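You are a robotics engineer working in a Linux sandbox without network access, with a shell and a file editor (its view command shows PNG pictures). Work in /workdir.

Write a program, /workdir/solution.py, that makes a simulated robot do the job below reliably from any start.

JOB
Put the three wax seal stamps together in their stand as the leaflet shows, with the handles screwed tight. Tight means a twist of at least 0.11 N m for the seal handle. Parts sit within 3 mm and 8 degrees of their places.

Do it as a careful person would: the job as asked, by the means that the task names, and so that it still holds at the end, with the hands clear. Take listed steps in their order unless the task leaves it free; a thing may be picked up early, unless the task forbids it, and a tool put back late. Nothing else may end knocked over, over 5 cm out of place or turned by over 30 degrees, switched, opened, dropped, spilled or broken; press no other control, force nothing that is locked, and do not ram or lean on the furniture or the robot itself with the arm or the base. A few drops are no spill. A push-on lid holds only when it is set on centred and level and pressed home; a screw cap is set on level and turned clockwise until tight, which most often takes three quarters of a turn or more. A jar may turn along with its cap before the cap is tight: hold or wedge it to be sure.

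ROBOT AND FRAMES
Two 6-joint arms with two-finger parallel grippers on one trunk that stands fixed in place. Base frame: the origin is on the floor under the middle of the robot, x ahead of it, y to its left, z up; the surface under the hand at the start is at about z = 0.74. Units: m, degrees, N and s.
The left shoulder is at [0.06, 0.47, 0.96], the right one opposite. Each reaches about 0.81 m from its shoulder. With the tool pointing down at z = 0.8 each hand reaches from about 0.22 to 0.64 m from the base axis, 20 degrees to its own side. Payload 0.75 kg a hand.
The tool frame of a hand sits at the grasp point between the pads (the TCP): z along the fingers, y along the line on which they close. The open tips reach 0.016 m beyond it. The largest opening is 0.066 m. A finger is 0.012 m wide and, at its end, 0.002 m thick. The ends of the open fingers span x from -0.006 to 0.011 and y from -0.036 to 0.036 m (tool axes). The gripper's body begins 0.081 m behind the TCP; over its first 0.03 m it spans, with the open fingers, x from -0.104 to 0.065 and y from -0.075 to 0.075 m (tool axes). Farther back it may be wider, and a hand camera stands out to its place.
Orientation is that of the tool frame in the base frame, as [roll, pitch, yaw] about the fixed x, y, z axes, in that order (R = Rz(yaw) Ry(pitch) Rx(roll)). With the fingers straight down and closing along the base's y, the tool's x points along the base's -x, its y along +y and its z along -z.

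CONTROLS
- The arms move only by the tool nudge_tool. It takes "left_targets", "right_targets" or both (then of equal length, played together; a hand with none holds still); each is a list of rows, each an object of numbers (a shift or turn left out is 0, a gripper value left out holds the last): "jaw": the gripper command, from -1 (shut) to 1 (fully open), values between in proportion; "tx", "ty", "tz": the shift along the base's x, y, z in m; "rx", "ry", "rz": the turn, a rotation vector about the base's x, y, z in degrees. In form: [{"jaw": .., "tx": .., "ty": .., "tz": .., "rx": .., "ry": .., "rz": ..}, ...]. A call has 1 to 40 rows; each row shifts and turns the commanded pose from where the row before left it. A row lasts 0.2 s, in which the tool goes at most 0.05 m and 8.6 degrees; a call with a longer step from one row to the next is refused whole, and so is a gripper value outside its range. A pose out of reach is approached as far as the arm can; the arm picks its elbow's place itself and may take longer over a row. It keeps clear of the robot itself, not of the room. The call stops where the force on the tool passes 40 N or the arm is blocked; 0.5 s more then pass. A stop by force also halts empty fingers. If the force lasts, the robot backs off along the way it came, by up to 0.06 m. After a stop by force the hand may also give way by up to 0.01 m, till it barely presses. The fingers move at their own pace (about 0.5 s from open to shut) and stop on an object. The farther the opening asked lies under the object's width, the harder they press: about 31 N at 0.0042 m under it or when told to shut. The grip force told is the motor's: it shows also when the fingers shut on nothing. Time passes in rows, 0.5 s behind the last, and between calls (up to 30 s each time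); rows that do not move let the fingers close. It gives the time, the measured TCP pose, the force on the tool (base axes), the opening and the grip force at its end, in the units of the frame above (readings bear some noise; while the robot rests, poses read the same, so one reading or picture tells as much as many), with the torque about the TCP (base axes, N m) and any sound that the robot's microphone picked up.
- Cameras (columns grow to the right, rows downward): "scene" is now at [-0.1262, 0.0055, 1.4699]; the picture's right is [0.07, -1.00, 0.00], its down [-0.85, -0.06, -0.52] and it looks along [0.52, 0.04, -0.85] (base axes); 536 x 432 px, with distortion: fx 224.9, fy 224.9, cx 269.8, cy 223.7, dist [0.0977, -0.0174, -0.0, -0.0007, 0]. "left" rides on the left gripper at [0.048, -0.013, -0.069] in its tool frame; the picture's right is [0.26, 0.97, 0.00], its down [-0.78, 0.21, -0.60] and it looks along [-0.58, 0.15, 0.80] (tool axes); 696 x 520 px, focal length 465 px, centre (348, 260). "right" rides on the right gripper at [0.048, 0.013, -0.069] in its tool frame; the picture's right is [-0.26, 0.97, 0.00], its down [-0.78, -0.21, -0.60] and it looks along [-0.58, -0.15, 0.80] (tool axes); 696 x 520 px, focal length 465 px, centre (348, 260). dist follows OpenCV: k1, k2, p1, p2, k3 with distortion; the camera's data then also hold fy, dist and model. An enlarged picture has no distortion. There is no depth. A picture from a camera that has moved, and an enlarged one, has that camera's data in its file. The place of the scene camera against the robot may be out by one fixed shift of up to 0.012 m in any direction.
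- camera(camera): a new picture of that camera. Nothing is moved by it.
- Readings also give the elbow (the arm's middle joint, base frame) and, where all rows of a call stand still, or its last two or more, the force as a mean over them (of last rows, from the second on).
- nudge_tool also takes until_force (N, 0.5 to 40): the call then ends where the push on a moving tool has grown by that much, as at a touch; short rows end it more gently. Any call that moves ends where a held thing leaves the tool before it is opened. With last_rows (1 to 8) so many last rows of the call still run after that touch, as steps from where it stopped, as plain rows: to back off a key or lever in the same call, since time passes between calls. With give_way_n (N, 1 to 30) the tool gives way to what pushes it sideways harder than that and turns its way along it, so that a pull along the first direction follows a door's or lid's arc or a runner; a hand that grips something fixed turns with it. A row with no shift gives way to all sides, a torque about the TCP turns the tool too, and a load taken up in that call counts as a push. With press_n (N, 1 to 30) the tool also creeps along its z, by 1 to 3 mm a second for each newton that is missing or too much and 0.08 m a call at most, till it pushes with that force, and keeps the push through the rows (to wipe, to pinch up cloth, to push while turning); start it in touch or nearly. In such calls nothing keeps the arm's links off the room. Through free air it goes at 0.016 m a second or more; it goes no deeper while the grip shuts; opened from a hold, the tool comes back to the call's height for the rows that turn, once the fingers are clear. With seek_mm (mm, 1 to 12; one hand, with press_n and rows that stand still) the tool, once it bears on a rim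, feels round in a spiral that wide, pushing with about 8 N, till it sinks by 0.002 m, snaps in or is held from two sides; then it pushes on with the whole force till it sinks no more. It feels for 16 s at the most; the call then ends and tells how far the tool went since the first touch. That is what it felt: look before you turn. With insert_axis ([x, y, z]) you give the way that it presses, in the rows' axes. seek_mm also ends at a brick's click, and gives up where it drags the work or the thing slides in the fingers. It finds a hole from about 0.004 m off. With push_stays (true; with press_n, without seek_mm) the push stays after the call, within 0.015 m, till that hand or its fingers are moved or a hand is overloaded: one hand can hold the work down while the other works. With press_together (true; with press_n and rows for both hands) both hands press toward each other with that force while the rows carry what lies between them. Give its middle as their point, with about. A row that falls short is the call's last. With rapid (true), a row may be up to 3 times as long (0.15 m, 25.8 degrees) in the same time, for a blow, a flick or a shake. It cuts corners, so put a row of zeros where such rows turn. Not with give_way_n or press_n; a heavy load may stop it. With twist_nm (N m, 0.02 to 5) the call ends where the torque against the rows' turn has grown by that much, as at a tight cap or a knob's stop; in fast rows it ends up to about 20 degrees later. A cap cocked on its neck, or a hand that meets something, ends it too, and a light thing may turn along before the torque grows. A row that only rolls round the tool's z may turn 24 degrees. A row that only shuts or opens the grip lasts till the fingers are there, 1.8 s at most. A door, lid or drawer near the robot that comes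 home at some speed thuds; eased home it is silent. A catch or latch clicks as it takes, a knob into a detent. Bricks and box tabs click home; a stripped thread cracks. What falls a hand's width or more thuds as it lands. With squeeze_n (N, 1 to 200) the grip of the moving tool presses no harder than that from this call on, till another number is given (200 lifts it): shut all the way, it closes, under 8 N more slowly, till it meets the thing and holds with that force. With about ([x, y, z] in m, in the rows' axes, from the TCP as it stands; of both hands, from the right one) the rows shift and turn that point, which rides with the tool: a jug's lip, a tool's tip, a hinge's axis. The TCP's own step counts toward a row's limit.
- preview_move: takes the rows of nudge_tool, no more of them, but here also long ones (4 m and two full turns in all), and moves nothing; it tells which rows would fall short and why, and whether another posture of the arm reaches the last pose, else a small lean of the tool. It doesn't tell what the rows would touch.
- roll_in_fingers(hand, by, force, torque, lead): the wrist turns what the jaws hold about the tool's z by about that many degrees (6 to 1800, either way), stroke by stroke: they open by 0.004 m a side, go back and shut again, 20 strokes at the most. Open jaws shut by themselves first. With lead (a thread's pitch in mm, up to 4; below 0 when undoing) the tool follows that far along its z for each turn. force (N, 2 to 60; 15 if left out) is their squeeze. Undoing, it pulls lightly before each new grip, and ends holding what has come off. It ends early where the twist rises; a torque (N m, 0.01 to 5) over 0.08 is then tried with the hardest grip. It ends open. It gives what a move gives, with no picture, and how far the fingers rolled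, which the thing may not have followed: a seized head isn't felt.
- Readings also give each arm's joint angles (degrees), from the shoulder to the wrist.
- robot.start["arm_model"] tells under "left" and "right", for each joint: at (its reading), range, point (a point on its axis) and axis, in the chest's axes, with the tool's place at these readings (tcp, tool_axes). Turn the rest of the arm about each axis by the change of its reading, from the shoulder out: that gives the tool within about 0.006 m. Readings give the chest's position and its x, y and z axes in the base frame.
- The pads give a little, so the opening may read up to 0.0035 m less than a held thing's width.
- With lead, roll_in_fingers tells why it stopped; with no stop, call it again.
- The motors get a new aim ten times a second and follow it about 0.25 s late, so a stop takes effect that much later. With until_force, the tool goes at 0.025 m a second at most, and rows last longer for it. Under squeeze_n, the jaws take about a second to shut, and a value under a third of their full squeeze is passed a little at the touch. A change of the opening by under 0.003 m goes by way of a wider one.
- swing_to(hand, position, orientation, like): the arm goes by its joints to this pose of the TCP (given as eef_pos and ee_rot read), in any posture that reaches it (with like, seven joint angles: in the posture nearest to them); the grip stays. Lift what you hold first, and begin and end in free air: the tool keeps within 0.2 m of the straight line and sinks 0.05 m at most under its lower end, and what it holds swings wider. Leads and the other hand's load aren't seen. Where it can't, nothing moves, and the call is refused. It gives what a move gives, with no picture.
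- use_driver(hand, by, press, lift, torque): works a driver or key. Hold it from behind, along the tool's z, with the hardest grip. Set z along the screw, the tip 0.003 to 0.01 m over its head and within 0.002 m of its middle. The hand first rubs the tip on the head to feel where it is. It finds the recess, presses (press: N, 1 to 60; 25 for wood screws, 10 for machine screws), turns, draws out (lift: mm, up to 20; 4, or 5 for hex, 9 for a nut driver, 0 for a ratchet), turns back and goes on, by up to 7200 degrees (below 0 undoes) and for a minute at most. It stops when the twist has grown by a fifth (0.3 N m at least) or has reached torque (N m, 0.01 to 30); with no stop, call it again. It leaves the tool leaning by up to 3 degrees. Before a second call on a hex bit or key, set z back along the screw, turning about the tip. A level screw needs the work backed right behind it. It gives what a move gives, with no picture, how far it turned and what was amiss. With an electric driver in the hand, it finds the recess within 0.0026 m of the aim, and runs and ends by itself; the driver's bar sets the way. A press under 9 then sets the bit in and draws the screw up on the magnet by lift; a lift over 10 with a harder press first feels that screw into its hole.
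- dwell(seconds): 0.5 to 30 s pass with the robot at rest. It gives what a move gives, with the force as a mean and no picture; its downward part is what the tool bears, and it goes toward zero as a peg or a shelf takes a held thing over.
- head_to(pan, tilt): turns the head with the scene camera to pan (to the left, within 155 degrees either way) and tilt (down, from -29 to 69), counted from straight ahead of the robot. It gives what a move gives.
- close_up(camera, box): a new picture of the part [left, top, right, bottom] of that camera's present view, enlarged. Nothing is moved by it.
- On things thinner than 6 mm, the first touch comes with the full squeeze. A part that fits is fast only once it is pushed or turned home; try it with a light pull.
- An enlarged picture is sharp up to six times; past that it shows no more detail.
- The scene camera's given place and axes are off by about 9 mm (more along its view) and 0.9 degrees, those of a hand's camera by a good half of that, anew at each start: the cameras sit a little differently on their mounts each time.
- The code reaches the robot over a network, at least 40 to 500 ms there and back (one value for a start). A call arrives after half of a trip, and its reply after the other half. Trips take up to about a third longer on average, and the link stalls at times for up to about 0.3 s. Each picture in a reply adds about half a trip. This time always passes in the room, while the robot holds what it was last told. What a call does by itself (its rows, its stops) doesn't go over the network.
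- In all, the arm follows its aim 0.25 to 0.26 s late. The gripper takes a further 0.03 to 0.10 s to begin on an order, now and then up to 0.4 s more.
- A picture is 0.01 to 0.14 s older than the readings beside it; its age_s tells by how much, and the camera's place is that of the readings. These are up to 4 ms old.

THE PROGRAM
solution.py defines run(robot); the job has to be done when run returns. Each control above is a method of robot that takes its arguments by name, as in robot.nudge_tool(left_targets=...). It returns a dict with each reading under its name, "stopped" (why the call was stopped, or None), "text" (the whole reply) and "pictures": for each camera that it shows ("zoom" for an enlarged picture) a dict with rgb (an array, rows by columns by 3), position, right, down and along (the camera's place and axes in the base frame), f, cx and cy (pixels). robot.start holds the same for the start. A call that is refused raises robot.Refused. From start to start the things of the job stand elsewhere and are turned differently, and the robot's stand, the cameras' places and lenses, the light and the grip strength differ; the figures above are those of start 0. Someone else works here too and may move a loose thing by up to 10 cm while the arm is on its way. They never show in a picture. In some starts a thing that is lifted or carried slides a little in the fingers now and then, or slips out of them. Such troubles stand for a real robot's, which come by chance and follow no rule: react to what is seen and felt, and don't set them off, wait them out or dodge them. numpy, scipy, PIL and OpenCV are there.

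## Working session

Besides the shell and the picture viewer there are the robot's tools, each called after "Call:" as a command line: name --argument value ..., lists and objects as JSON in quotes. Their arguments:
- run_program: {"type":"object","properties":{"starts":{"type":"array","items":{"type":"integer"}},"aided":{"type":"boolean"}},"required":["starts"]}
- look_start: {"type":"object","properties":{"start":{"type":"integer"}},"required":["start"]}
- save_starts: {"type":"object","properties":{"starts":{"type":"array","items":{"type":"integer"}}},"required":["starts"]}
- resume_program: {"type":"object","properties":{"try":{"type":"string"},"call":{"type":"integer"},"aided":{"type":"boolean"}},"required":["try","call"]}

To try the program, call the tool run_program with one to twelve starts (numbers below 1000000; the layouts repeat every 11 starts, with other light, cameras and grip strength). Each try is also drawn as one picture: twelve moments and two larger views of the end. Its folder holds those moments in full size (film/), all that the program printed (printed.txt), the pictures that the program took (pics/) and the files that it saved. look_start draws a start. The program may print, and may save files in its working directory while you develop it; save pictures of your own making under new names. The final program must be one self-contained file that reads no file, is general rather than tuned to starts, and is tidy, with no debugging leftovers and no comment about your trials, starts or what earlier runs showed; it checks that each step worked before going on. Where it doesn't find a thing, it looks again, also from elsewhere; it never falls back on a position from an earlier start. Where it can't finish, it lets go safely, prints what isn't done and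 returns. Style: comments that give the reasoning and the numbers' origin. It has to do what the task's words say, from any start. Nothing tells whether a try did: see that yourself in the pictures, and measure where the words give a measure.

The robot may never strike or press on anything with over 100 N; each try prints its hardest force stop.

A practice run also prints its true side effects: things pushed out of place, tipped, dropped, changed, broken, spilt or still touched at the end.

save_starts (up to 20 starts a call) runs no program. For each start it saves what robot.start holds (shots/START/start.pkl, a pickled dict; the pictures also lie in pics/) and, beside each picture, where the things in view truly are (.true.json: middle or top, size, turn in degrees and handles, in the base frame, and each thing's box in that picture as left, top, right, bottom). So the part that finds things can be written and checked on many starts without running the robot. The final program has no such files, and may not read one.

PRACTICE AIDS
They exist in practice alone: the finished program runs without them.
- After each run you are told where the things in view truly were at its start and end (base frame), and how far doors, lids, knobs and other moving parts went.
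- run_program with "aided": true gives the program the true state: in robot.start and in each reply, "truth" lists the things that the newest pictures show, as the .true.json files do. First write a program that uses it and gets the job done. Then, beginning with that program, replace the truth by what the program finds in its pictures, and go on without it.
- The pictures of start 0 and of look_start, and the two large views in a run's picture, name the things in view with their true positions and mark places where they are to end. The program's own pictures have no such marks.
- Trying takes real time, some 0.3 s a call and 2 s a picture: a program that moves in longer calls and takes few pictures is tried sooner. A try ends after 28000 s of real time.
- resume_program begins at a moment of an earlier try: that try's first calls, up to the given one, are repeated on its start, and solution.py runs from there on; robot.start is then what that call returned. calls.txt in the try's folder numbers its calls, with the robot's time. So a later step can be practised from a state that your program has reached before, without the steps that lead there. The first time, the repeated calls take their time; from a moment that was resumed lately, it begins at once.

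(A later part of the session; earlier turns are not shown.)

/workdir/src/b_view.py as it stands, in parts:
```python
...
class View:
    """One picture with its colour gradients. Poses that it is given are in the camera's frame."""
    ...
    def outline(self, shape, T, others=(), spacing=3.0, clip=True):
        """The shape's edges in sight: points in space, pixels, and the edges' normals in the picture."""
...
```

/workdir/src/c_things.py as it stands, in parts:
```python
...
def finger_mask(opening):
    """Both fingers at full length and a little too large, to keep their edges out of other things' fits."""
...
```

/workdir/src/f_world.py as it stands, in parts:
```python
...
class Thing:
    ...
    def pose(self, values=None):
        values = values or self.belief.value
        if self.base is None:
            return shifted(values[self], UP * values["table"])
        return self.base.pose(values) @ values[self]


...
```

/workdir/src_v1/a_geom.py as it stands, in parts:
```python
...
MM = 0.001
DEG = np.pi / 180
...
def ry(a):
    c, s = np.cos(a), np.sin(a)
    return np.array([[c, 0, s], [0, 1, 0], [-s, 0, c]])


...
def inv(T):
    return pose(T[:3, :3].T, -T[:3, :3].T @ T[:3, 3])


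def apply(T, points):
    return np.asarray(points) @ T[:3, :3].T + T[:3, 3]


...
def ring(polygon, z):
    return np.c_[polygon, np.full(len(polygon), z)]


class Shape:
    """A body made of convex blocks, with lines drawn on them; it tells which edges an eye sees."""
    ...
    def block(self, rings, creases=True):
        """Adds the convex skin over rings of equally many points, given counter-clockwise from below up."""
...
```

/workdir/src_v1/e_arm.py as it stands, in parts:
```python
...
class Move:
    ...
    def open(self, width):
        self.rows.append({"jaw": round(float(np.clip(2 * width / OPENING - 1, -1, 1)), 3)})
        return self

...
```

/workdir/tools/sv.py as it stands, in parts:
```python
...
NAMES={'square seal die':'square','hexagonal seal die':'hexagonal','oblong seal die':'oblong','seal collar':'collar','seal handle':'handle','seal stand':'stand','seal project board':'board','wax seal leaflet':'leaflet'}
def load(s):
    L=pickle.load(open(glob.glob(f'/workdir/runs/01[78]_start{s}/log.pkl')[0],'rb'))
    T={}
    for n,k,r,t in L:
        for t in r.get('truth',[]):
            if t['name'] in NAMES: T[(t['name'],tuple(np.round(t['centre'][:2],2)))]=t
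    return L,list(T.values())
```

```bash
cd /workdir; cat src/g_find.py; cat exp/hook.py exp/lib6.py exp/e8.py exp/e10.py
```

```text
# ---------------------------------------------------------------- finding things whose place is unknown

WORK_AREA = np.array([[0.22, -0.42], [0.78, 0.48]])   # the table, as far as the hands can work on it


def beyond(thing, point):
    """How far a point lies outside the stand or the board, seen from above; below 0 inside."""
    return float((np.abs(apply(inv(thing.pose()), point)[:2]) - thing.kind.solids[0, 3:5]).max())


def peaks(image, radius, least, most):
    """Pixels of the highest local maxima."""
    v, u = np.nonzero((image >= cv2.dilate(image, np.ones((2 * radius + 1,) * 2))) & (image > least))
    found = []
    for k in np.argsort(-image[v, u]):
        if len(found) < most and all(np.hypot(u[k] - a, v[k] - b) > radius for a, b in found):
            found.append((u[k], v[k]))
    return np.array(found, float)


class Sighting:
    """A way to explain a patch of a picture: a kind of thing in a pose, standing level or not."""

    def __init__(self, kind, T, level, score):
        self.kind, self.T, self.level, self.score = kind, T, level, score
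        self.middle = apply(T, kind.middle)


class Search:
    """Goes through one shot for things, trying each in every way that it may rest."""

    def __init__(self, world, shot):
        self.world, self.shot, self.view = world, shot, shot.view
        self.tints = {name: self.view.tint(name) for name in ("red", "teal", "gold")}
        self.grey = np.percentile(self.view.tone[::4, ::4, 2], 25)
        self.take_stock()

    def take_stock(self):
        """Notes where the camera is, and what the known things account for in the picture."""
        world, view = self.world, self.view
        self.camera, self.table = self.shot.camera(world.belief.value), world.table
        self.back = inv(self.camera)
        self.known = {thing: (thing.shape, self.back @ thing.pose()) for thing in world.things}
        self.explained = np.zeros_like(view.free)
        for shape, T in self.known.values():
            for u, v in view.outline(shape, T, spacing=1.5)[1].round().astype(int).tolist():
                cv2.circle(self.explained, (u, v), 2, 1, -1)

    def on_level(self, pixel, z):
        ray = np.concatenate([(pixel - self.view.centre) / self.view.f, np.ones_like(pixel[..., :1])], -1)
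        ray = ray @ self.camera[:3, :3].T
        return self.camera[:3, 3] + ray * (z - self.camera[2, 3]) / np.minimum(ray[..., 2:], -1e-3)

    def rested(self, kind, rest, pixel):
        """The resting pose moved to where its middle shows at that pixel, on whatever surface is there."""
        height = apply(rest, kind.middle)[2]
        level = self.table + (BOARD_TOP if kind is STAND else 0)
        if kind.width:
            for thing, top in ((self.world.board, BOARD_TOP), (self.world.stand, BOARD_TOP + STAND_TOP)):
                # On top its middle can't overhang, and below it can't reach into the edge.
                on, below = (beyond(thing, self.on_level(pixel, z + height)) for z in (self.table + top, level))
                if on < 0 or on < 9 * MM - below:
                    level = self.table + top
        return shifted(rest, np.r_[self.on_level(pixel, level + height)[:2], level])

    def doubt(self, kind, T, level, shift):
        tilt = 0.3 * DEG if level else 8 * DEG
        sure = level and not (kind.width and abs(beyond(self.world.board, T[:3, 3])) < 12 * MM)
        return covariance([shift, shift, 0.3 * MM if sure else 4 * MM], [tilt, tilt, 15 * DEG], about=T[:3, :3] @ kind.middle)

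    def fitted(self, kind, T, level):
        view, turn = self.view, np.kron(np.eye(2), self.back[:3, :3])
        others = [known for thing, known in self.known.items() if thing is not self.world.leaflet
                  and (not thing.kind.width or norm(thing.pose()[:3, 3] - T[:3, 3]) < 0.15)]
        prior = np.linalg.inv(turn @ self.doubt(kind, T, level, 20 * MM) @ turn.T)
        T = fit_pose([(view, kind.shape)], self.back @ T, prior, (4, 3, 2, 1.5, 1.2), others).T
        # Only edges that nothing else explains speak for it; the rest of its outline counts as chance.
        whole = view.outline(kind.shape, T, clip=not kind.width)[1]
        _, pixels, normals = view.outline(kind.shape, T, others)
        own = self.explained[tuple(pixels.round().astype(int).T[::-1])] == 0
        if own.sum() < 10:
            return Sighting(kind, self.camera @ T, level, 0.0)

        def share(points):   # lines that fall together, as on a rim seen edge on, count once
            return 1 / np.exp(-np.sum((points[:, None] - whole) ** 2, 2) / 6).sum(1).clip(1)

        strength = view.match(pixels[own], normals[own], 1.2)[1]
        score = 0.2 + (strength - 0.2) @ share(pixels[own]) / share(whole).sum()
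        if kind.width:
            inside, edge, around = (view.silhouette(kind.shape, T, grow) for grow in (0, 2, 5))
            if kind.tint:   # it has to fill its colour's patch
                score *= self.tints[kind.tint][inside].mean() * (1 - self.tints[kind.tint][around & ~edge].mean())
            else:           # steel mirrors wood on its sides, but its top is grey; wood lies 0.25 above that
                score *= np.clip((self.grey + 0.28 - np.percentile(view.tone[inside, 2], 20)) / 0.14, 0.3, 1)
                score *= 1 - sum(tint[inside].mean() for tint in self.tints.values())
        return Sighting(kind, self.camera @ T, level, score * (1 if level else 0.85))

    def slid(self, kind, rest, pixel, reach):
        score, T = self.view.slide(kind.shape, self.back @ self.rested(kind, rest, pixel), reach)
        return score, rest, self.view.project(apply(T, kind.middle))

    def sightings(self, kind, pixel, reach, yaws=None):
        """The best few poses of such a thing within `reach` pixels of that one."""
        found = []
        for number, (rest, repeat) in enumerate(kind.rests):
            slid = [self.slid(kind, pose(rz(yaw)) @ rest, pixel, reach)
                    for yaw in (np.arange(0, max(repeat - DEG, DEG), 15 * DEG) if yaws is None else yaws)]
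            for score, turned, at in sorted(slid, key=lambda s: -s[0])[:2]:
                if score > 0.3:
                    at = self.slid(kind, turned, at, reach / 2)[2]   # again, as it is seen from there
                    found.append(self.fitted(kind, self.rested(kind, turned, at), number == 0))
        return found

    def accept(self, thing, sighting):
        T = sighting.T
        if sighting.level:   # the fit has given a little where nothing can
            rest = pose(rz(heading(T[:3, 0]))) @ thing.kind.rests[0][0]
            T = self.rested(thing.kind, rest, self.view.project(apply(self.back, sighting.middle)))
        thing.put(None, shifted(T, -UP * self.table), self.doubt(thing.kind, T, sighting.level, 0.05))
        thing.found = self.world.see(self.shot, thing, least=0.2, tries=0)
        self.take_stock()
        return thing.found

    def large(self, thing, xs):
        """Looks for the stand or the leaflet, which face the robot."""
        height = apply(thing.kind.rests[0][0], thing.kind.middle)[2]
        sightings = []
        for x, y in itertools.product(xs, (-0.15, 0, 0.15)):
            pixel = self.view.project(apply(self.back, (x, y, self.table + height)))
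            sightings += self.sightings(thing.kind, pixel, 120, np.arange(-24, 25, 2) * DEG)
        best = max(sightings, key=lambda s: s.score, default=None)
        if best and best.score > 0.35:
            self.accept(thing, best)

    def open_ground(self):
        """The pixels where a lost part may show: over the work area, and not on a known part or the leaflet."""
        pixels = np.dstack(np.meshgrid(np.arange(self.view.width), np.arange(self.view.height))).astype(np.float32)
        places = self.on_level(pixels, self.table + 0.02)[..., :2]
        ground = ((places > WORK_AREA[0]) & (places < WORK_AREA[1])).all(2) & (self.view.free > 0)
        for thing, known in self.known.items():
            if thing.kind.width or thing is self.world.leaflet:
                ground &= ~self.view.silhouette(*known)
        return ground

    def parts(self):
        """Looks for the parts whose place is unknown; the coloured ones first, as they may hide a collar."""
        distance = norm(self.on_level(self.view.centre, self.table) - self.camera[:3, 3])
        radius = int(np.clip(9 * MM * self.view.f / distance, 8, 40))   # a collar's, in pixels
        for tint in ("red", "teal", "gold", None):
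            lost = [part for part in self.world.parts if not part.found and part.kind.tint == tint]
            if not lost:
                continue
            if tint:
                seeds = peaks(cv2.GaussianBlur(self.tints[tint], (0, 0), radius) * self.open_ground(), 2 * radius, 0.3, 8)
            else:
                seeds = peaks(self.view.roundness(radius) * self.open_ground(), radius, 0.02, 40)
            sightings = [sighting for kind in dict.fromkeys(part.kind for part in lost) for seed in seeds
                         for sighting in self.sightings(kind, seed, (2.5 if tint else 1.6) * radius)]
            self.dbg = getattr(self, "dbg", []) + sightings
            while sightings:
                best = sightings.pop(int(np.argmax([sighting.score for sighting in sightings])))
                part = next((part for part in lost if part.kind is best.kind and not part.found), None)
                if part and best.score > 0.2 and self.accept(part, best):
                    part.score = best.score
                    gaps = [norm(sighting.middle - best.middle) for sighting in sightings]
                    sightings = [s if gap > 45 * MM else self.fitted(s.kind, s.T, s.level)
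                                 for s, gap in zip(sightings, gaps) if gap > 16 * MM]


# ======== dev hooks
import pickle, time, traceback
np.set_printoptions(suppress=True,linewidth=200,precision=2)
U=np.r_[[1e3]*3,[1/DEG]*3]
LOG=[]; NP=[0]; NC=[0]; OUT=open('dbg.txt','w')
def say(*a): print('[%d]'%NC[0],*a,file=OUT,flush=True)
_call=Link.call
def call(self,name,**k):
    r=_call(self,name,**k); NC[0]+=1
    if 'truth' in r: self.truth=r['truth']
    LOG.append((name,k,r,time.time()))
    if r.get('stopped'): say('STOP',r['stopped'])
    for l in r['text'].split('\n'):
        if any(w in l.lower() for w in('sound','heard','click','thud','crack')): say('TEXT',l)
    return r
Link.call=call
def overlay(view,items,others=()):
    im=(255*(view.rgb/255.)**.7).astype(np.uint8)
    for (sh,T),col in zip(items,((0,255,0),(255,0,255),(0,200,255))):
        for u,v in view.outline(sh,T,others,spacing=4)[1].round().astype(int): im[v:v+1,u:u+2]=col
    return im
_fit=World.fit
def fit(self,shot,thing,*a,**k):
    T,_,S=self.belief.expect(self.relation(shot,thing)); t=time.time()
    f=_fit(self,shot,thing,*a,**k); NP[0]+=1
    C=shot.camera(self.belief.value)
    say('fit#%d'%NP[0],thing,'sup %.2f n %d surprise %.1f'%(f.support,f.count,f.surprise),'d',(change(C@f.T,C@T)*U).round(1),'%.1fs'%(time.time()-t))
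    cv2.imwrite('fit%03d.jpg'%NP[0],overlay(shot.view,[(thing.shape,f.T),(thing.shape,T)][:1],self.in_front(shot,thing))[...,::-1])
    return f
World.fit=fit
NAMES={'square seal die':'square','hexagonal seal die':'hexagonal','oblong seal die':'oblong','seal collar':'collar','seal handle':'handle','seal stand':'stand'}
def truth(w,kind=None,near=None):
    ts=[t for t in getattr(w.link,'truth',w.link.robot.start.get('truth',[])) if NAMES.get(t['name'])==kind or kind is None]
    if near is not None: ts=sorted(ts,key=lambda t:norm(np.array(t['centre'])-near))[:1]
    return ts
def tell(w,near,r=.06):
    say('  truth',[(NAMES.get(t['name']),t['centre'],t.get('yaw'),t.get('tilt')) for t in truth(w) if norm((np.array(t['centre'])-near)[:2])<r and t['name'] in NAMES])
def run(robot):
    LOG.append(('start',{},robot.start,time.time()))
    try: main(robot)
    except Exception: say(traceback.format_exc()); print('EXC')
    finally: pickle.dump(LOG,open('log.pkl','wb'))
def dump(w,extra=None):
    idx={id(t):i for i,t in enumerate(w.things)}
    def enc(x):
        if isinstance(x,Thing): return ('#T',idx[id(x)])
        if isinstance(x,Arm): return ('#A',w.arms.index(x))
        if isinstance(x,list): return [enc(y) for y in x]
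        if isinstance(x,dict): return {enc(a):enc(b) for a,b in x.items()}
        return x
    skip=('link','belief','shape','things','arms','world')
    return dict(kinds=[t.kind for t in w.things],value=enc(w.belief.value),rows=enc(w.belief.rows),P=w.belief.P.copy(),
        objs=[{a:enc(b) for a,b in vars(o).items() if a not in skip and not callable(b)} for o in [w]+w.arms+w.things],
        start={a:b for a,b in w.link.robot.start.items()},calls=NC[0],extra=enc(extra))
def checkpoint(w,extra=None):
    pickle.dump(dump(w,extra),open('state%03d.pkl'%NC[0],'wb')); say('checkpoint')
def restore(robot,path,cls=None):
    d=pickle.load(open('/workdir/runs/'+path,'rb'))
    class R:
        start=d['start']
        def __getattr__(s,n): return getattr(robot,n)
    w=(cls or World)(R()); w.link.reading=robot.start; NC[0]=d['calls']
    w.things=[]
    for k in d['kinds']: w.add(k)
    def dec(x):
        if isinstance(x,tuple) and len(x)==2 and x[0] in('#T','#A'): return (w.things if x[0]=='#T' else w.arms)[x[1]]
        if isinstance(x,list): return [dec(y) for y in x]
        if isinstance(x,dict): return {dec(a):dec(b) for a,b in x.items()}
        return x
    w.belief.value,w.belief.rows,w.belief.P=dec(d['value']),dec(d['rows']),d['P']
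    for o,v in zip([w]+w.arms+w.things,d['objs']): vars(o).update(dec(v))
    return w,dec(d['extra'])
PAD=np.array([3,0,11])*MM
def tool_at(point,az,lean):
    R=leaning(az,lean); return pose(R,np.array(point)-R@PAD)
def go(a,*Ts,step=.03,far=False):
    P=a.pose(); r=[]
    for i,T in enumerate(Ts):
        r+=a.across(P,T) if far and i==0 else a.straight(P,T,step); P=T
    say('minq4',min(q[4] for q in r)/DEG) if min(q[4] for q in r)<12*DEG else 0
    a.go(r)
def back(T,d): return shifted(T,-d*T[:3,2])
def from_truth(w,kind,near,colour=None):
    t=min((t for t in w.link.robot.start['truth'] if NAMES.get(t['name'])==kind),key=lambda t:norm(t['centre']-near)); th=w.add(kind,colour)
    th.put(None,pose(rz((t['yaw']+90)*DEG),np.r_[t['centre'][:2],t['foot_top_z'][0]-TABLE]),covariance([.002,.002,.0003],np.array([.3,.3,3])*DEG))
    return th
def setup(robot):
    w=World(robot)
    for a in w.arms: a.swing(pose(DOWN,(.3,a.sign*.4,.98)))
    return w
def hold(w,a,th,height):
    T=inv(a.pose())@th.pose(); g=apply(T,[0,0,height]); axis=T[:3,2].copy(); axis[1]=0; axis=unit(axis)
    T=pose(rot(np.cross(T[:3,2],axis))@T[:3,:3],g*[1,0,1]-axis*height)
    axes=np.array([np.cross([0,1,0],axis),[0,1,0],axis]).T
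    th.put(a,T,covariance(np.array([1.5,.4,1.5])*MM,np.array([1,4,3])*DEG,axes,axis*height))
def pick(w,a,th,height,az,lean,width):
    G=lambda:tool_at(apply(th.pose(),[0,0,height]),az,lean)
    a.open(width)
    high=back(G(),.04); high[2,3]=.93
    go(a,high,back(G(),.04),far=True)
    w.see(w.shoot(a),th); tell(w,th.pose()[:3,3])
    go(a,G(),step=.008)
    say('at grasp miss',(change(G(),a.pose())*U).round(1))
    w.see(w.shoot(a),th)
    a.shut(20); say('width',a.width,a.reading('grip_force'))
    hold(w,a,th,height)
    go(a,shifted(a.pose(),UP*.04),step=.01); say('width',a.width,a.reading('grip_force'))
    w.see(w.shoot(a),th); tell(w,th.pose()[:3,3]); say('believed',(th.pose()[:3,3]*1e3).round(1),'tilt',lean_of(th.pose())/DEG)
    up=a.pose(); up[2,3]=.93; go(a,up)
def goal_for(a,th,seat,az,period):
    G=seat@inv(th.local); spin=wrap(az-heading(-G[:3,0]))
    if period: spin=round(spin/period)*period
    return seat@pose(rz(spin))@inv(th.local)
def place(w,a,th,base,seat,entry,az,period,force=2):
    S=lambda:base.pose()@seat
    G=lambda:goal_for(a,th,S(),az,period)
    high=G(); high[2,3]=max(.93,high[2,3]+entry+.03)
    go(a,high,shifted(G(),UP*(entry+.012)),far=True)
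    s=w.shoot(a); w.see(s,th); w.see(s,w.stand)
    if base is not w.stand: w.see(s,base)
    say('believed',(th.pose()[:3,3]*1e3).round(1),'seat',(S()[:3,3]*1e3).round(1)); tell(w,S()[:3,3],.03)
    go(a,shifted(G(),UP*(entry+.004)),step=.004)
    say('before trim',(change(G(),a.pose())*U).round(1))
    say('trim',a.trim(th.local[:3,3],S()[:3,3],.0004)*1e3,(change(G(),a.pose())*U).round(1))
    s=w.shoot(a); w.see(s,th); w.see(s,w.stand)
    say('trim',a.trim(th.local[:3,3],S()[:3,3],.0004)*1e3,(change(G(),a.pose())*U).round(1)); tell(w,S()[:3,3],.03)
    T=a.pose(); gap=th.pose()[2,3]-S()[2,3]
    a.follow(line(T,shifted(T,-UP*gap),.003,1),force=-UP*force)
    say('down: part-seat',((th.pose()[:3,3]-S()[:3,3])*1e3).round(1),a.reading('wrist_force'))
    s=w.shoot(a); tell(w,S()[:3,3],.03); cv2.imwrite('down%d.jpg'%NC[0],overlay(s.views[0],[(th.shape,w.relation(s,th)(w.belief.value))])[...,::-1])
def release(w,a,th,base,seat,width):
    a.drive([a.q],rest=0); a.open(width)
    th.put(base,inv(base.pose())@th.pose(),covariance(.0006,np.array([.5,.5,2])*DEG)); th.local[:3,3]=seat[:3,3]; th.local[:3,:3]=rz(heading(th.local[:3,0]))
    go(a,shifted(a.pose(),UP*.03),step=.008)
    s=w.shoot(a); w.see(s,w.stand); w.see(s,th); tell(w,th.pose()[:3,3],.03); say('rel',(change(th.local,seat)*U).round(1))
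    up=a.pose(); up[2,3]=.93; go(a,up)

def about(T,c,a): return pose(p=c)@pose(rz(a))@pose(p=-c)@T
def strokes(w,a,die,handle,n,sweep,squeeze,press,sub=1):
    for i in range(n):
        c=die.pose()[:3,3]; T=a.pose()
        for j in range(sub):
            m=int(sweep/sub/(6*DEG))+1
            a.follow([about(T,c,-sweep*(j+k/m)/sub) for k in range(1,m+1)],force=-UP*press if press else None,rest=0)
            say('stroke',i,'tq',a.reading('torque'),'F',a.reading('wrist_force'),'miss',(change(about(T,c,-sweep*(j+1)/sub),a.pose())*U).round(1)); tell(w,c,.03)
        a.drive([a.q],rest=0); a.open(.036)
        a.follow([about(T,c,-sweep*k/12) for k in range(11,-1,-1)],rest=0)
        if i%2==0:
            s=w.shoot(a); cv2.imwrite('stroke%d.jpg'%NC[0],s.views[0].rgb[...,::-1])
        tell(w,c,.03)
        a.shut(squeeze); say('width',a.width,a.reading('grip_force'))
        checkpoint(w,[die,handle])
def main(robot):
    w,(die,handle)=restore(robot,'014_start1/state117.pkl'); a=w.arms[0]
    c=die.pose()[:3,3]; sweep=100*DEG
    Move(a).open(.035).run()
    T=tool_at(c+UP*(BOSS+COLLAR+.003+.05),11*DEG,27*DEG); go(a,T,step=.005)
    arc=lambda a0,a1,n:[inverse(a.shoulder,about(T,c,-(a0+(a1-a0)*k/n))) for k in range(1,n+1)]
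    def yaw():
        t=truth(w,'handle',c)[0]; return t['yaw'],t['centre'],t['tilt'],truth(w,'square')[0]['yaw'],w.link.reading['time']
    for i in range(7):
        m=Move(a).shut().through(arc(0,sweep,13),1).press(0).open(.035).through(arc(sweep,0,13)).wait(1)
        m.run(squeeze_n=10); say(i,len(m.rows),yaw(),(change(T,a.pose())*U).round(1))
    checkpoint(w,[die,handle])
    for sq,tw in ((20,.08),(20,.12),(20,.12),(20,.12),(20,.12),(20,.16),(20,.2),(200,.2),(200,.25),(200,.3),(200,.4),(200,.6)):
        Move(a).shut().run(squeeze_n=sq); y0=yaw()[0]; g=a.reading('grip_force')
        n=13 if tw<.13 else 8
        try: Move(a).through(arc(0,sweep if tw<.13 else 40*DEG,n),1).run(twist_nm=tw)
        except Halted as e: pass
        gone=-wrap(heading(-a.pose()[:3,0])-heading(-T[:3,0]))
        say(sq,g,tw,'gone %.1f'%(gone/DEG),y0,yaw(),a.reading('torque'),(change(about(T,c,-gone),a.pose())*U).round(1))
        Move(a).press(0).open(.035).through(arc(gone,0,int(abs(gone)/(8*DEG))+1)).wait(1).run()
        say('   back',yaw(),(change(T,a.pose())*U).round(1))
    s=w.shoot(a)
def main(robot):
    w=World(robot)
    for a in w.arms: a.swing(pose(DOWN,(.3,a.sign*.42,.98)))
    w.link.call('head_to',pan=0,tilt=48)
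    a,b=w.arms; G=[]; F=[]
    Move(a).open(.036).run()
    for az,lean in ((-90,0),(-20,0),(70,0),(-90,40)):
        T=pose(leaning(az*DEG,lean*DEG),(.36,.1,.92)); a.go(a.across(a.pose(),T))
        c=apply(a.pose(),[0,0,-.08])
        s=w.overlook(c+np.array([[0,.12,.12],[0,-.12,-.12]]))
        G.append((s.view.rgb,s.view.f,s.view.centre,s.view.told,a.pose(),a.width))
    pickle.dump(G,open('G.pkl','wb'))
    def note(tag):
        q=a.q; F.append((q,inverse(a.shoulder,a.aim)-q,np.r_[a.reading('wrist_force'),a.reading('torque')]))
        say(tag,'reach %.3f'%norm(a.pose()[:3,3]-WRIST_TO_TCP*a.pose()[:3,2]-a.shoulder),'lead',F[-1][1]/DEG,'F',F[-1][2][:3],round(norm(F[-1][2][:3])))
    R=leaning(-5*DEG,35*DEG)
    for r in (.56,.58,.59,.595,.6):
        T=pose(R,a.shoulder+rz(-5*DEG)@[np.sqrt(r*r-.01**2),0,-.01]+WRIST_TO_TCP*R[:,2])
        try:
            B=shifted(T,-.05*R[:,2])
            a.go(a.across(a.pose(),B)); note('back')
            for tag,X in (('in',T),('up',shifted(T,UP*.03)),('down',T),('out',B)):
                a.go(a.straight(a.pose(),X,.008)); note(tag); say('    miss',(change(X,a.pose())*U).round(1))
        except Halted as e:
            note('halt'); a.swing(pose(DOWN,(.4,.42,.98)))
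    pickle.dump(F,open('F.pkl','wb'))
```

```bash
cd /workdir; cat tools/dev.py tools/sv.py tools/t1.py tools/g7.py tools/mont.py; ls runs; ls runs/019_start24
```

```text
import sys, glob, pickle, json
sys.path.insert(0,'/workdir/tools')
from mont import mont
import numpy as np
np.set_printoptions(suppress=True,linewidth=200,precision=2)
for _f in sorted(glob.glob('/workdir/src/*.py')): exec(compile(open(_f).read(),_f,'exec'))
def draw(view,items,gamma=0.7,scale=1,crop=None):
    im=(255*(view.rgb/255.)**gamma).astype(np.uint8)
    if scale!=1: im=cv2.resize(im,None,fx=scale,fy=scale,interpolation=cv2.INTER_CUBIC)
    cols=[(0,255,0),(255,0,255),(0,200,255),(255,0,0),(0,0,255)]
    allp=[]
    for k,(sh,T) in enumerate(items):
        _,px,_=view.outline(sh,T,[o for j,o in enumerate(items) if j!=k],spacing=4/scale)
        allp.append(px)
        for u,v in ((px+.5)*scale-.5).round().astype(int): im[max(v,0):v+1,max(u,0):u+2]=cols[k%5]
    if crop and len(allp[0]):
        c=((allp[0].min(0)+allp[0].max(0))/2*scale).astype(int)
        im=cv2.getRectSubPix(im,(crop,crop),(float(c[0]),float(c[1])))
    return im
def loadpic(path):
    from PIL import Image
    p=json.load(open(path.replace('.png','.json'))); p['rgb']=np.array(Image.open(path).convert('RGB')); return p
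import sys; sys.path.insert(0,'/workdir/tools')
from dev import *
def stitch0(pictures):
    f=max(p['f'] for p in pictures)
    lo=np.array([[-p['cx'],-p['cy']] for p in pictures])*f/np.array([[p['f']] for p in pictures])
    hi=np.array([[p['rgb'].shape[1]-p['cx'],p['rgb'].shape[0]-p['cy']] for p in pictures])*f/np.array([[p['f']] for p in pictures])
    c=-lo.min(0); size=np.ceil(hi.max(0)+c).astype(int)
    tot=np.zeros((size[1],size[0],4),np.float32)
    for p,l in zip(pictures,lo):
        s=f/p['f']; h,w=p['rgb'].shape[:2]
        M=np.array([[s,0,l[0]+c[0]+(s-1)/2],[0,s,l[1]+c[1]+(s-1)/2]])
        wt=np.minimum.outer(np.minimum(np.arange(h),np.arange(h)[::-1]),np.minimum(np.arange(w),np.arange(w)[::-1])).astype(np.float32)
        tot+=cv2.warpAffine(np.dstack([p['rgb'][...,:3]*wt[...,None],wt]),M,tuple(size))
    return dict(pictures[0],rgb=(tot[...,:3]/np.maximum(tot[...,3:],1e-6)).round().astype(np.uint8),f=f,cx=c[0],cy=c[1])
NAMES={'square seal die':'square','hexagonal seal die':'hexagonal','oblong seal die':'oblong','seal collar':'collar','seal handle':'handle','seal stand':'stand','seal project board':'board','wax seal leaflet':'leaflet'}
def load(s):
    L=pickle.load(open(glob.glob(f'/workdir/runs/01[78]_start{s}/log.pkl')[0],'rb'))
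    T={}
    for n,k,r,t in L:
        for t in r.get('truth',[]):
            if t['name'] in NAMES: T[(t['name'],tuple(np.round(t['centre'][:2],2)))]=t
    return L,list(T.values())
import sys,time; sys.path.insert(0,'/workdir/tools')
from sv import *
class R: pass
def world(s):
    L,T=load(s); r=R(); r.start=L[0][2]; w=World(r)
    v=View(stitched([r['pictures']['zoom'] for n,k,r,t in L if n=='close_up']))
    return w,Shot(v,lambda values: v.told@values['scene']),T
if __name__=='__main__':
  for s in map(int,sys.argv[1:]):
    t0=time.time(); w,shot,T=world(s)
    S=Search(w,shot); S.large(w.stand,(.5,.62))
    w.board.put(w.stand,BOARD_FROM_STAND,covariance([.001,.001,.0002],np.array([.05,.05,.4])*DEG)); ok=w.see(shot,w.board)
    S.take_stock(); S.large(w.leaflet,(.75,.85)); t1=time.time()
    S.parts()
    st=[t for t in T if t['name']=='seal stand'][0]; off=np.r_[st['centre'][:2],.749]-w.stand.pose()[:3,3]
    fix=pose(p=np.r_[st['centre'][:2],.749])@inv(w.stand.pose())
    print(s,ok,w.leaflet.pose()[:2,3],'%.1f %.1fs'%(t1-t0,time.time()-t1))
    out=[]
    for p in w.parts:
        if not p.found: out.append(f'{p} MISSING'); continue
        m=apply(fix@p.pose(),p.kind.middle); t=min((t for t in T if NAMES[t['name']] in p.kind.name),key=lambda t:norm(t['centre']-m))
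        alt=max([x.score for x in S.dbg if x.kind is not p.kind and norm(x.middle-apply(p.pose(),p.kind.middle))<.016]+[0])
        out.append('%s %.2f/%.2f e%.0f t%.0f/%d'%(p.kind.name[:3],p.score,alt,norm(m-t['centre'])*1e3,lean_of(p.pose())/DEG,t['tilt'])+(' y%.0f'%(wrap(heading(p.pose()[:3,0])-(t['yaw']+90)*DEG,p.kind.period)/DEG) if p.kind.period else ''))
    fp=[(round(float(x.score),2),x.kind.name[:3],x.middle[:2]) for x in sorted(S.dbg,key=lambda x:-x.score) if all(norm(x.middle-apply(p.pose(),p.kind.middle))>.022 for p in w.parts if p.found)][:2]
    print('   ',' | '.join(out)); print('    false',fp)
    cv2.imwrite(f'pics/det{s}.png',draw(shot.view,[(t.shape,S.back@t.pose()) for t in w.things])[...,::-1])
from dev import *
G=pickle.load(open('/workdir/runs/019_start28/G.pkl','rb'))
ims=[]
for rgb,f,c,told,T,wd in G:
    im=(255*(rgb/255.)**.55).astype(np.uint8); ims.append(im[...,::-1]); print(im.shape,f)
h=max(i.shape[0] for i in ims); w=max(i.shape[1] for i in ims)
ims=[np.pad(i,((0,h-i.shape[0]),(0,w-i.shape[1]),(0,0))) for i in ims]
cv2.imwrite('/workdir/pics/m.png',cv2.resize(np.vstack([np.hstack(ims[:2]),np.hstack(ims[2:])]),None,fx=.85,fy=.85,interpolation=cv2.INTER_AREA))
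import sys, numpy as np
from PIL import Image, ImageDraw
def mont(fs,cols=3,scale=1.0,out='/workdir/pics/m.png',labels=None):
    ims=[Image.open(f).convert('RGB') if isinstance(f,str) else Image.fromarray(f) for f in fs]
    w=int(max(i.width for i in ims)*scale);h=int(max(i.height for i in ims)*scale)
    rows=(len(ims)+cols-1)//cols
    M=Image.new('RGB',(w*cols,h*rows))
    for k,i in enumerate(ims):
        j=i.resize((int(i.width*scale),int(i.height*scale)),Image.LANCZOS) if scale!=1 else i.copy()
        t=labels[k] if labels else (fs[k].split('/')[-1] if isinstance(fs[k],str) else str(k))
        d=ImageDraw.Draw(j); d.rectangle([0,0,6*len(t)+4,12],fill=(0,0,0)); d.text((2,0),t,fill=(255,255,0))
        M.paste(j,(k%cols*w,k//cols*h))
    M.save(out)
if __name__=='__main__':
    mont(sys.argv[3:],int(sys.argv[1]),float(sys.argv[2]))
002_start1
003_start0
004_start0
005_start0
005_start6
006_start17
006_start7
007_start12
007_start7
007_start9
008_start12
008_start7
008_start9
009_start1
009_start6
010_start1
011_start1
012_start1
013_start1
014_start1
015_start1
016_start1
017_start22
017_start23
017_start24
017_start25
017_start26
017_start27
018_start28
018_start29
018_start30
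018_start31
018_start32
019_start24
019_start28
F.pkl
G.pkl
calls.txt
dbg.txt
film
film.png
log.pkl
pics
printed.txt
solution.py
```

View /workdir/start0/pics/000_scene.png

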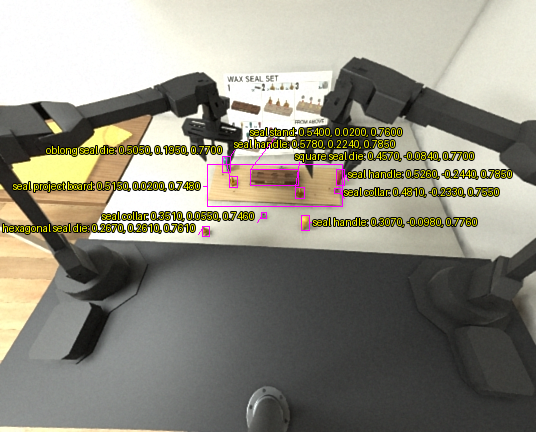

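```bash
cd /workdir; cat > tools/lay.py <<'E'
import sys; sys.path.insert(0,'/workdir/tools')
from sv import *
for s in range(22,33):
    L,T=load(s)
    print('L%d'%(s%11),' '.join('%s(%.3f,%.3f,%.3f y%d t%d)'%(NAMES[t['name']][:3],*t['centre'],t['yaw'],t['tilt']) for t in sorted(T,key=lambda t:t['name']) if 'board' not in t['name']))
E
python3 tools/lay.py; python3 tools/g7.py
```

```text
L0 hex(0.267,0.261,0.761 y69 t0) obl(0.505,0.195,0.770 y31 t0) col(0.351,0.055,0.746 y-98 t0) col(0.481,-0.233,0.755 y-68 t0) col(0.597,-0.006,0.755 y13 t0) han(0.526,-0.244,0.785 y-120 t0) han(0.578,0.224,0.785 y124 t0) han(0.307,-0.098,0.776 y-71 t0) sta(0.540,0.020,0.760 y-90 t0) squ(0.457,-0.084,0.770 y-126 t0)
L1 hex(0.602,0.198,0.770 y109 t0) obl(0.365,0.316,0.761 y23 t0) col(0.667,0.317,0.746 y-123 t0) col(0.478,0.220,0.755 y77 t0) col(0.622,-0.273,0.746 y40 t0) han(0.598,-0.212,0.785 y-34 t0) han(0.373,0.188,0.776 y-17 t0) han(0.520,-0.136,0.785 y78 t0) sta(0.540,0.020,0.760 y-90 t0) squ(0.374,-0.067,0.761 y-110 t0) lea(0.786,0.017,0.873 y-80 t0)
L2 hex(0.580,0.274,0.770 y142 t0) obl(0.345,0.102,0.761 y65 t0) col(0.384,0.237,0.746 y91 t0) col(0.481,-0.114,0.755 y-114 t0) col(0.439,-0.243,0.755 y130 t0) han(0.379,-0.062,0.753 y85 t87) han(0.315,0.266,0.776 y136 t0) han(0.452,0.160,0.785 y116 t0) sta(0.540,0.020,0.760 y-90 t0) squ(0.549,-0.187,0.770 y-33 t0)
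L3 hex(0.565,-0.248,0.770 y43 t0) obl(0.488,0.232,0.770 y-146 t0) col(0.661,0.120,0.755 y162 t0) col(0.447,0.098,0.748 y89 t90) col(0.479,0.038,0.755 y15 t0) han(0.695,-0.190,0.755 y95 t95) han(0.548,0.269,0.776 y-19 t0) han(0.383,0.001,0.776 y29 t0) sta(0.590,-0.030,0.760 y-90 t0) squ(0.620,-0.265,0.770 y174 t0)
L4 hex(0.631,-0.160,0.765 y-112 t25) obl(0.590,0.185,0.770 y74 t0) col(0.438,0.260,0.755 y54 t0) col(0.508,-0.132,0.755 y17 t0) col(0.383,0.066,0.746 y-170 t0) han(0.535,-0.281,0.754 y-3 t90) han(0.354,0.202,0.776 y101 t0) han(0.305,-0.149,0.776 y-104 t0) sta(0.540,0.020,0.760 y-90 t0) squ(0.476,0.341,0.761 y-168 t0)
L5 hex(0.510,0.369,0.761 y-175 t0) obl(0.337,0.117,0.761 y-145 t0) col(0.628,-0.099,0.746 y137 t0) col(0.596,0.319,0.746 y15 t0) col(0.604,-0.191,0.755 y53 t0) han(0.457,0.028,0.785 y5 t0) han(0.523,0.270,0.785 y101 t0) han(0.445,-0.281,0.753 y-1 t83) sta(0.540,0.020,0.760 y-90 t0) squ(0.612,-0.237,0.770 y-47 t0)
L6 hex(0.356,-0.123,0.761 y-100 t0) obl(0.369,-0.011,0.761 y115 t0) col(0.532,-0.129,0.755 y-12 t0) col(0.571,0.212,0.755 y135 t0) col(0.384,-0.196,0.746 y180 t0) han(0.561,-0.234,0.785 y24 t0) han(0.337,0.158,0.776 y-169 t0) han(0.470,0.109,0.785 y-163 t0) sta(0.540,0.020,0.760 y-90 t0) squ(0.516,0.219,0.770 y88 t0)
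L7 hex(0.413,0.273,0.761 y66 t0) obl(0.539,0.211,0.770 y12 t0) col(0.584,0.215,0.755 y-1 t0) col(0.343,0.131,0.746 y43 t0) col(0.417,-0.053,0.755 y-97 t0) han(0.593,-0.246,0.785 y-30 t0) han(0.345,-0.007,0.776 y-125 t0) han(0.371,-0.184,0.776 y-176 t0) sta(0.540,-0.030,0.760 y-90 t0) squ(0.652,0.246,0.761 y-9 t0)
L8 hex(0.416,-0.178,0.761 y40 t0) obl(0.605,0.330,0.761 y-121 t0) col(0.537,-0.104,0.755 y-111 t0) col(0.580,0.378,0.746 y-174 t0) col(0.682,0.120,0.748 y-91 t90) han(0.504,-0.048,0.785 y-34 t0) han(0.424,0.010,0.776 y61 t0) han(0.552,-0.174,0.785 y72 t0) sta(0.590,0.020,0.760 y-90 t0) squ(0.408,0.143,0.761 y114 t0)
L9 hex(0.570,-0.204,0.770 y-84 t0) obl(0.498,0.226,0.770 y-77 t0) col(0.626,0.276,0.748 y-92 t90) col(0.519,0.284,0.755 y-56 t0) col(0.641,-0.131,0.746 y112 t0) han(0.336,0.004,0.776 y31 t0) han(0.365,0.231,0.776 y-146 t0) han(0.367,-0.190,0.776 y-23 t0) sta(0.540,0.020,0.760 y-90 t0) squ(0.422,0.182,0.770 y87 t0)
L10 hex(0.606,-0.084,0.770 y104 t0) obl(0.416,0.236,0.761 y-100 t0) col(0.399,0.076,0.748 y87 t90) col(0.595,0.153,0.755 y-110 t0) col(0.542,-0.225,0.755 y-77 t0) han(0.572,-0.281,0.785 y169 t0) han(0.521,0.176,0.785 y-109 t0) han(0.353,-0.278,0.776 y11 t0) sta(0.540,-0.080,0.760 y-90 t0) squ(0.381,-0.197,0.761 y126 t0)
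(441, 1051, 3) 1583.9
(441, 1052, 3) 1583.9
(441, 1051, 3) 1583.9
(441, 1048, 3) 1587.3
```

View /workdir/pics/m.png

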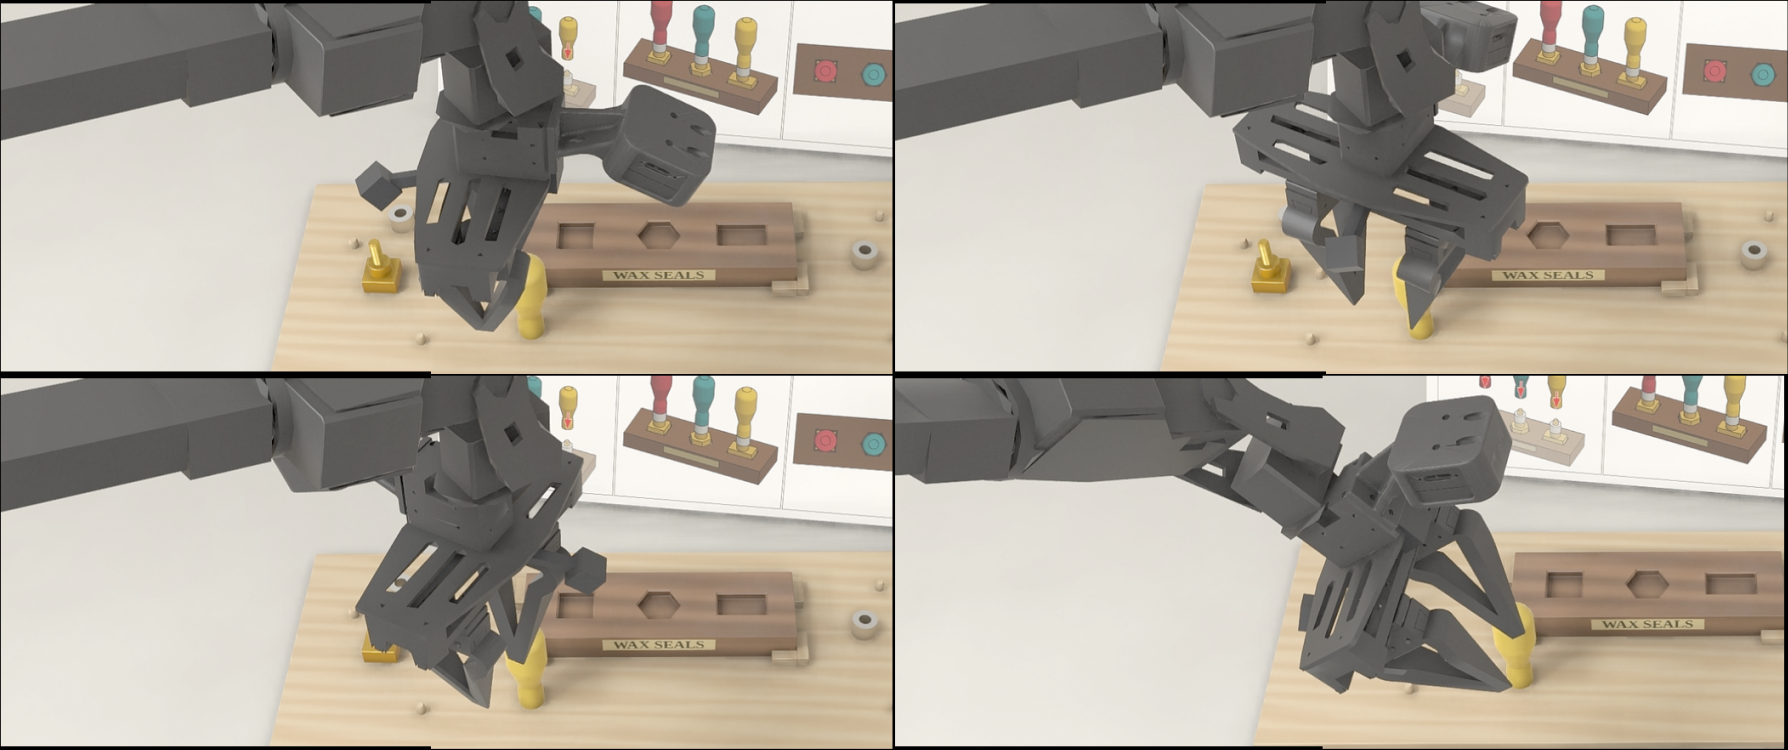

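```bash
cd /workdir; cat > tools/g8.py <<'E'
from dev import *
G=pickle.load(open('/workdir/runs/019_start28/G.pkl','rb'))
def box(x0,x1,y0,y1,z0,z1,R=np.eye(3),c=(0,0,0)):
    s=Shape().block([apply(pose(R,np.array(c)*MM),ring(np.array([(x1,y0),(x1,y1),(x0,y1),(x0,y0)])*MM,z*MM)) for z in (z0,z1)]); return s
camR=np.array([[0.26,0.97,0],[-.78,.21,-.6],[-.58,.15,.8]]).T
ims=[]
for rgb,f,c,told,T,wd in G:
    v=View(dict(rgb=rgb,f=f,cx=c[0]+.5,cy=c[1]+.5,right=told[:3,0],down=told[:3,1],along=told[:3,2],position=told[:3,3]))
    C=inv(told)@T
    items=[finger_mask(wd),box(-27,27,-75,75,-100,-81),box(-8,8,-8,8,-18,-2,camR,(48,-13,-69)),box(-21,21,-21,21,-23,0,ry(25*DEG),(-82.5,0,-104.6)),box(-25,25,-25,25,-200,-100)]
    im=(255*(rgb/255.)**.55).astype(np.uint8)
    for k,sh in enumerate(items):
        for u,vv in v.outline(sh,C,spacing=2)[1].round().astype(int): im[vv:vv+1,u:u+2]=[(0,255,0),(255,0,255),(0,200,255),(255,0,0),(0,0,255)][k]
    ims.append(im[:,250:850,::-1])
cv2.imwrite('/workdir/pics/m.png',cv2.resize(np.vstack([np.hstack(ims[:2]),np.hstack(ims[2:])]),None,fx=1.3,fy=1.3,interpolation=cv2.INTER_CUBIC))
E
python3 tools/g8.py
```

```text
(no output)
```

View /workdir/pics/m.png

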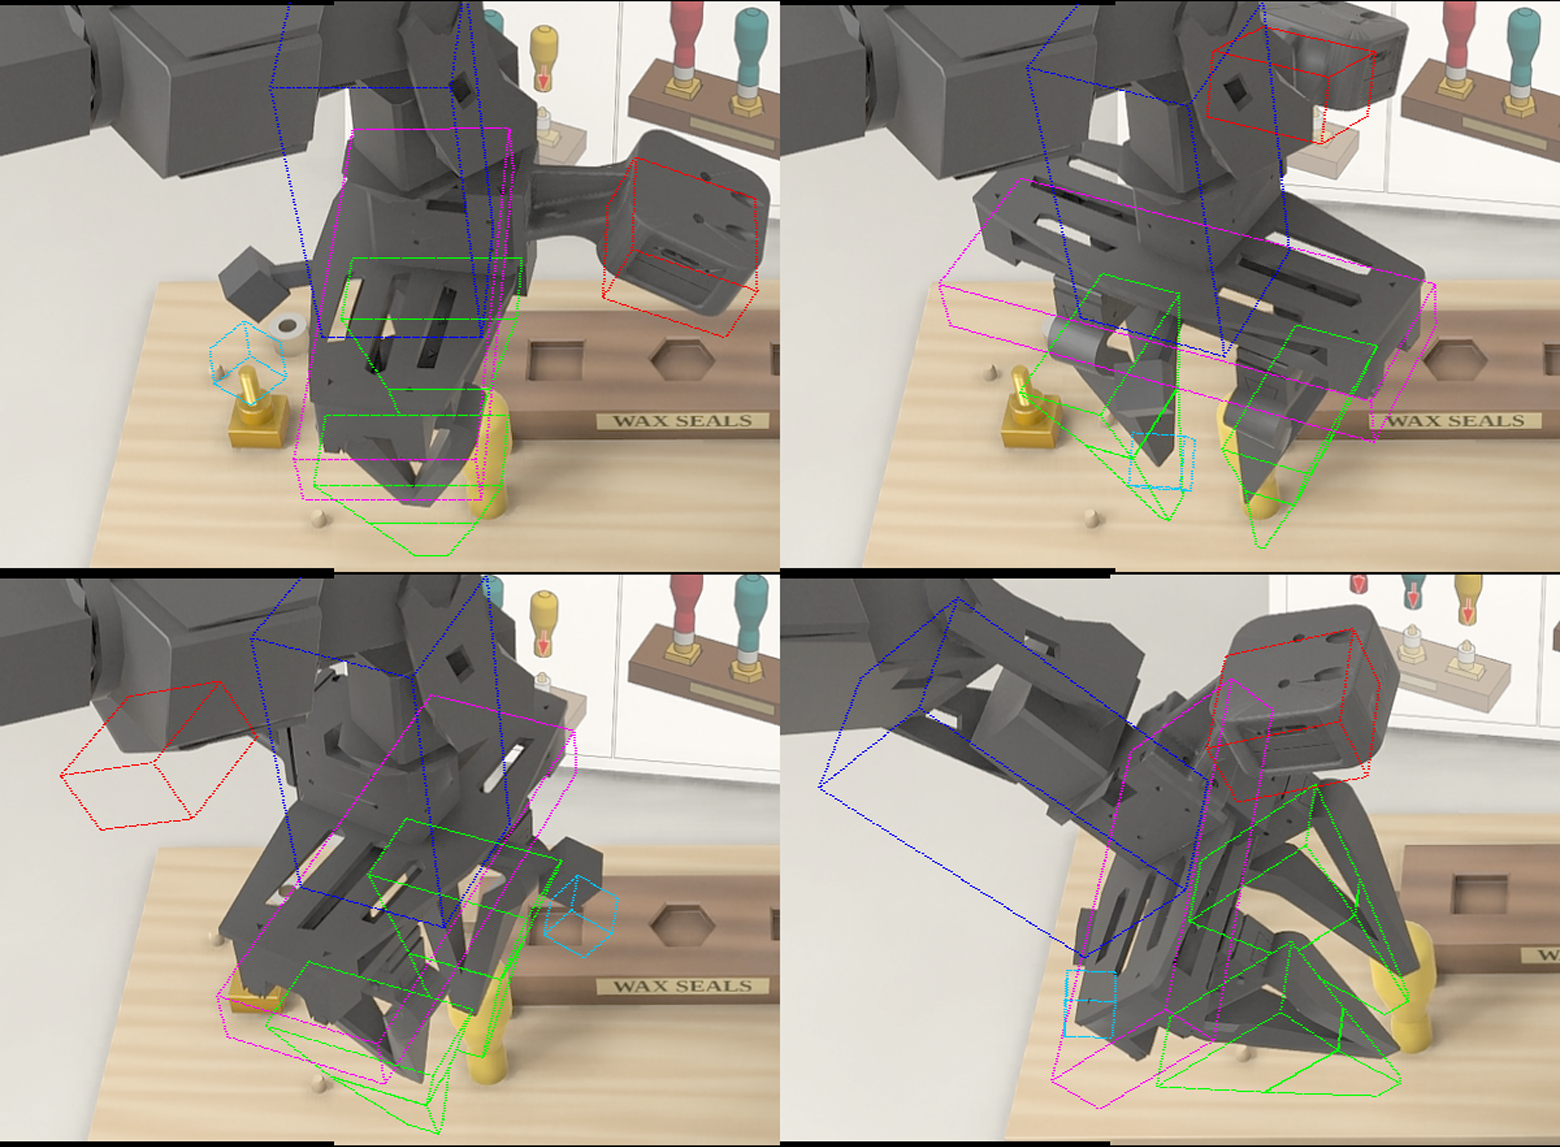

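```bash
cd /workdir; df -h . /tmp | head; du -sh runs; ls runs/016_start1/pics | head -5; ls runs/019_start24/pics | head -8; python3 -c "import numpy; print(numpy.__version__)"; python3 - <<'E'
import sys; sys.path.insert(0,'/workdir/tools')
from sv import *
for s in (25,30):
    L,T=load(s)
    for t in T:
        if t['tilt']>20: print({k:v for k,v in t.items()})
print([k for k in L[1][2]])
print(L[1][2]['text'][:900])
E
rm -rf src_v1; cp -r src src_v2
```

```text
Filesystem      Size  Used Avail Use% Mounted on
/dev/vda        252G  2.3G   79G   3% /
/dev/vda        252G  2.3G   79G   3% /
790M	runs
202_left.json
202_left.png
000_left.json
000_left.png
000_right.json
000_right.png
000_scene.json
000_scene.png
008_scene.json
008_scene.png
2.3.5
{'name': 'seal collar', 'centre': [0.447, 0.098, 0.748], 'size': [0.018, 0.018, 0.013], 'yaw': 89.0, 'tilt': 90, 'foot_top_z': [0.737, 0.76]}
{'name': 'seal handle', 'centre': [0.695, -0.19, 0.755], 'size': [0.028, 0.027, 0.072], 'yaw': 95.0, 'tilt': 95, 'foot_top_z': [0.733, 0.777]}
{'name': 'seal collar', 'centre': [0.682, 0.12, 0.748], 'size': [0.018, 0.018, 0.013], 'yaw': -91.0, 'tilt': 90, 'foot_top_z': [0.737, 0.76]}
['stopped', 'text', 'time', 'left_eef_pos', 'left_ee_rot', 'left_wrist_force', 'left_torque', 'left_gripper_width', 'left_grip_force', 'left_joint angles', 'left_elbow', 'right_eef_pos', 'right_ee_rot', 'right_wrist_force', 'right_torque', 'right_gripper_width', 'right_grip_force', 'right_joint angles', 'right_elbow', 'chest position', 'chest axes', 'head pan, tilt', 'truth', 'pictures']
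time: 1.7
left_eef_pos: [0.3011, 0.419, 0.9748]
left_ee_rot: [179.7, -1.4, 179.9]
left_wrist_force: [10.6, -2.9, 2.3]
left_torque: [-0.02, 0.28, 0.02]
left_gripper_width: 0.0661
left_grip_force: 0.1
left_joint angles: [12.0, -17.8, 0.0, 125.1, 0.0, 74.2, 11.8]
left_elbow: [0.026, 0.4769, 1.2638]
right_eef_pos: [0.3293, -0.1302, 1.0103]
right_ee_rot: [-179.4, -0.4, -179.9]
right_wrist_force: [3.7, 4.7, 1.9]
right_torque: [-0.2, 0.13, 0.03]
right_gripper_width: 0.0661
right_grip_force: 0.0
right_joint angles: [51.6, 15.4, 0.0, 79.1, 0.0, 86.3, 51.5]
right_elbow: [0.1451, -0.3632, 1.233]
chest position: [0.0, -0.0001, 0.96]
chest axes: [[1.0, 0.0001, 0.0], [-0.0001, 1.0, 0.0], [0.0, 0.0, 1.0]]
head pan, tilt: [5.6, 48.6]
```

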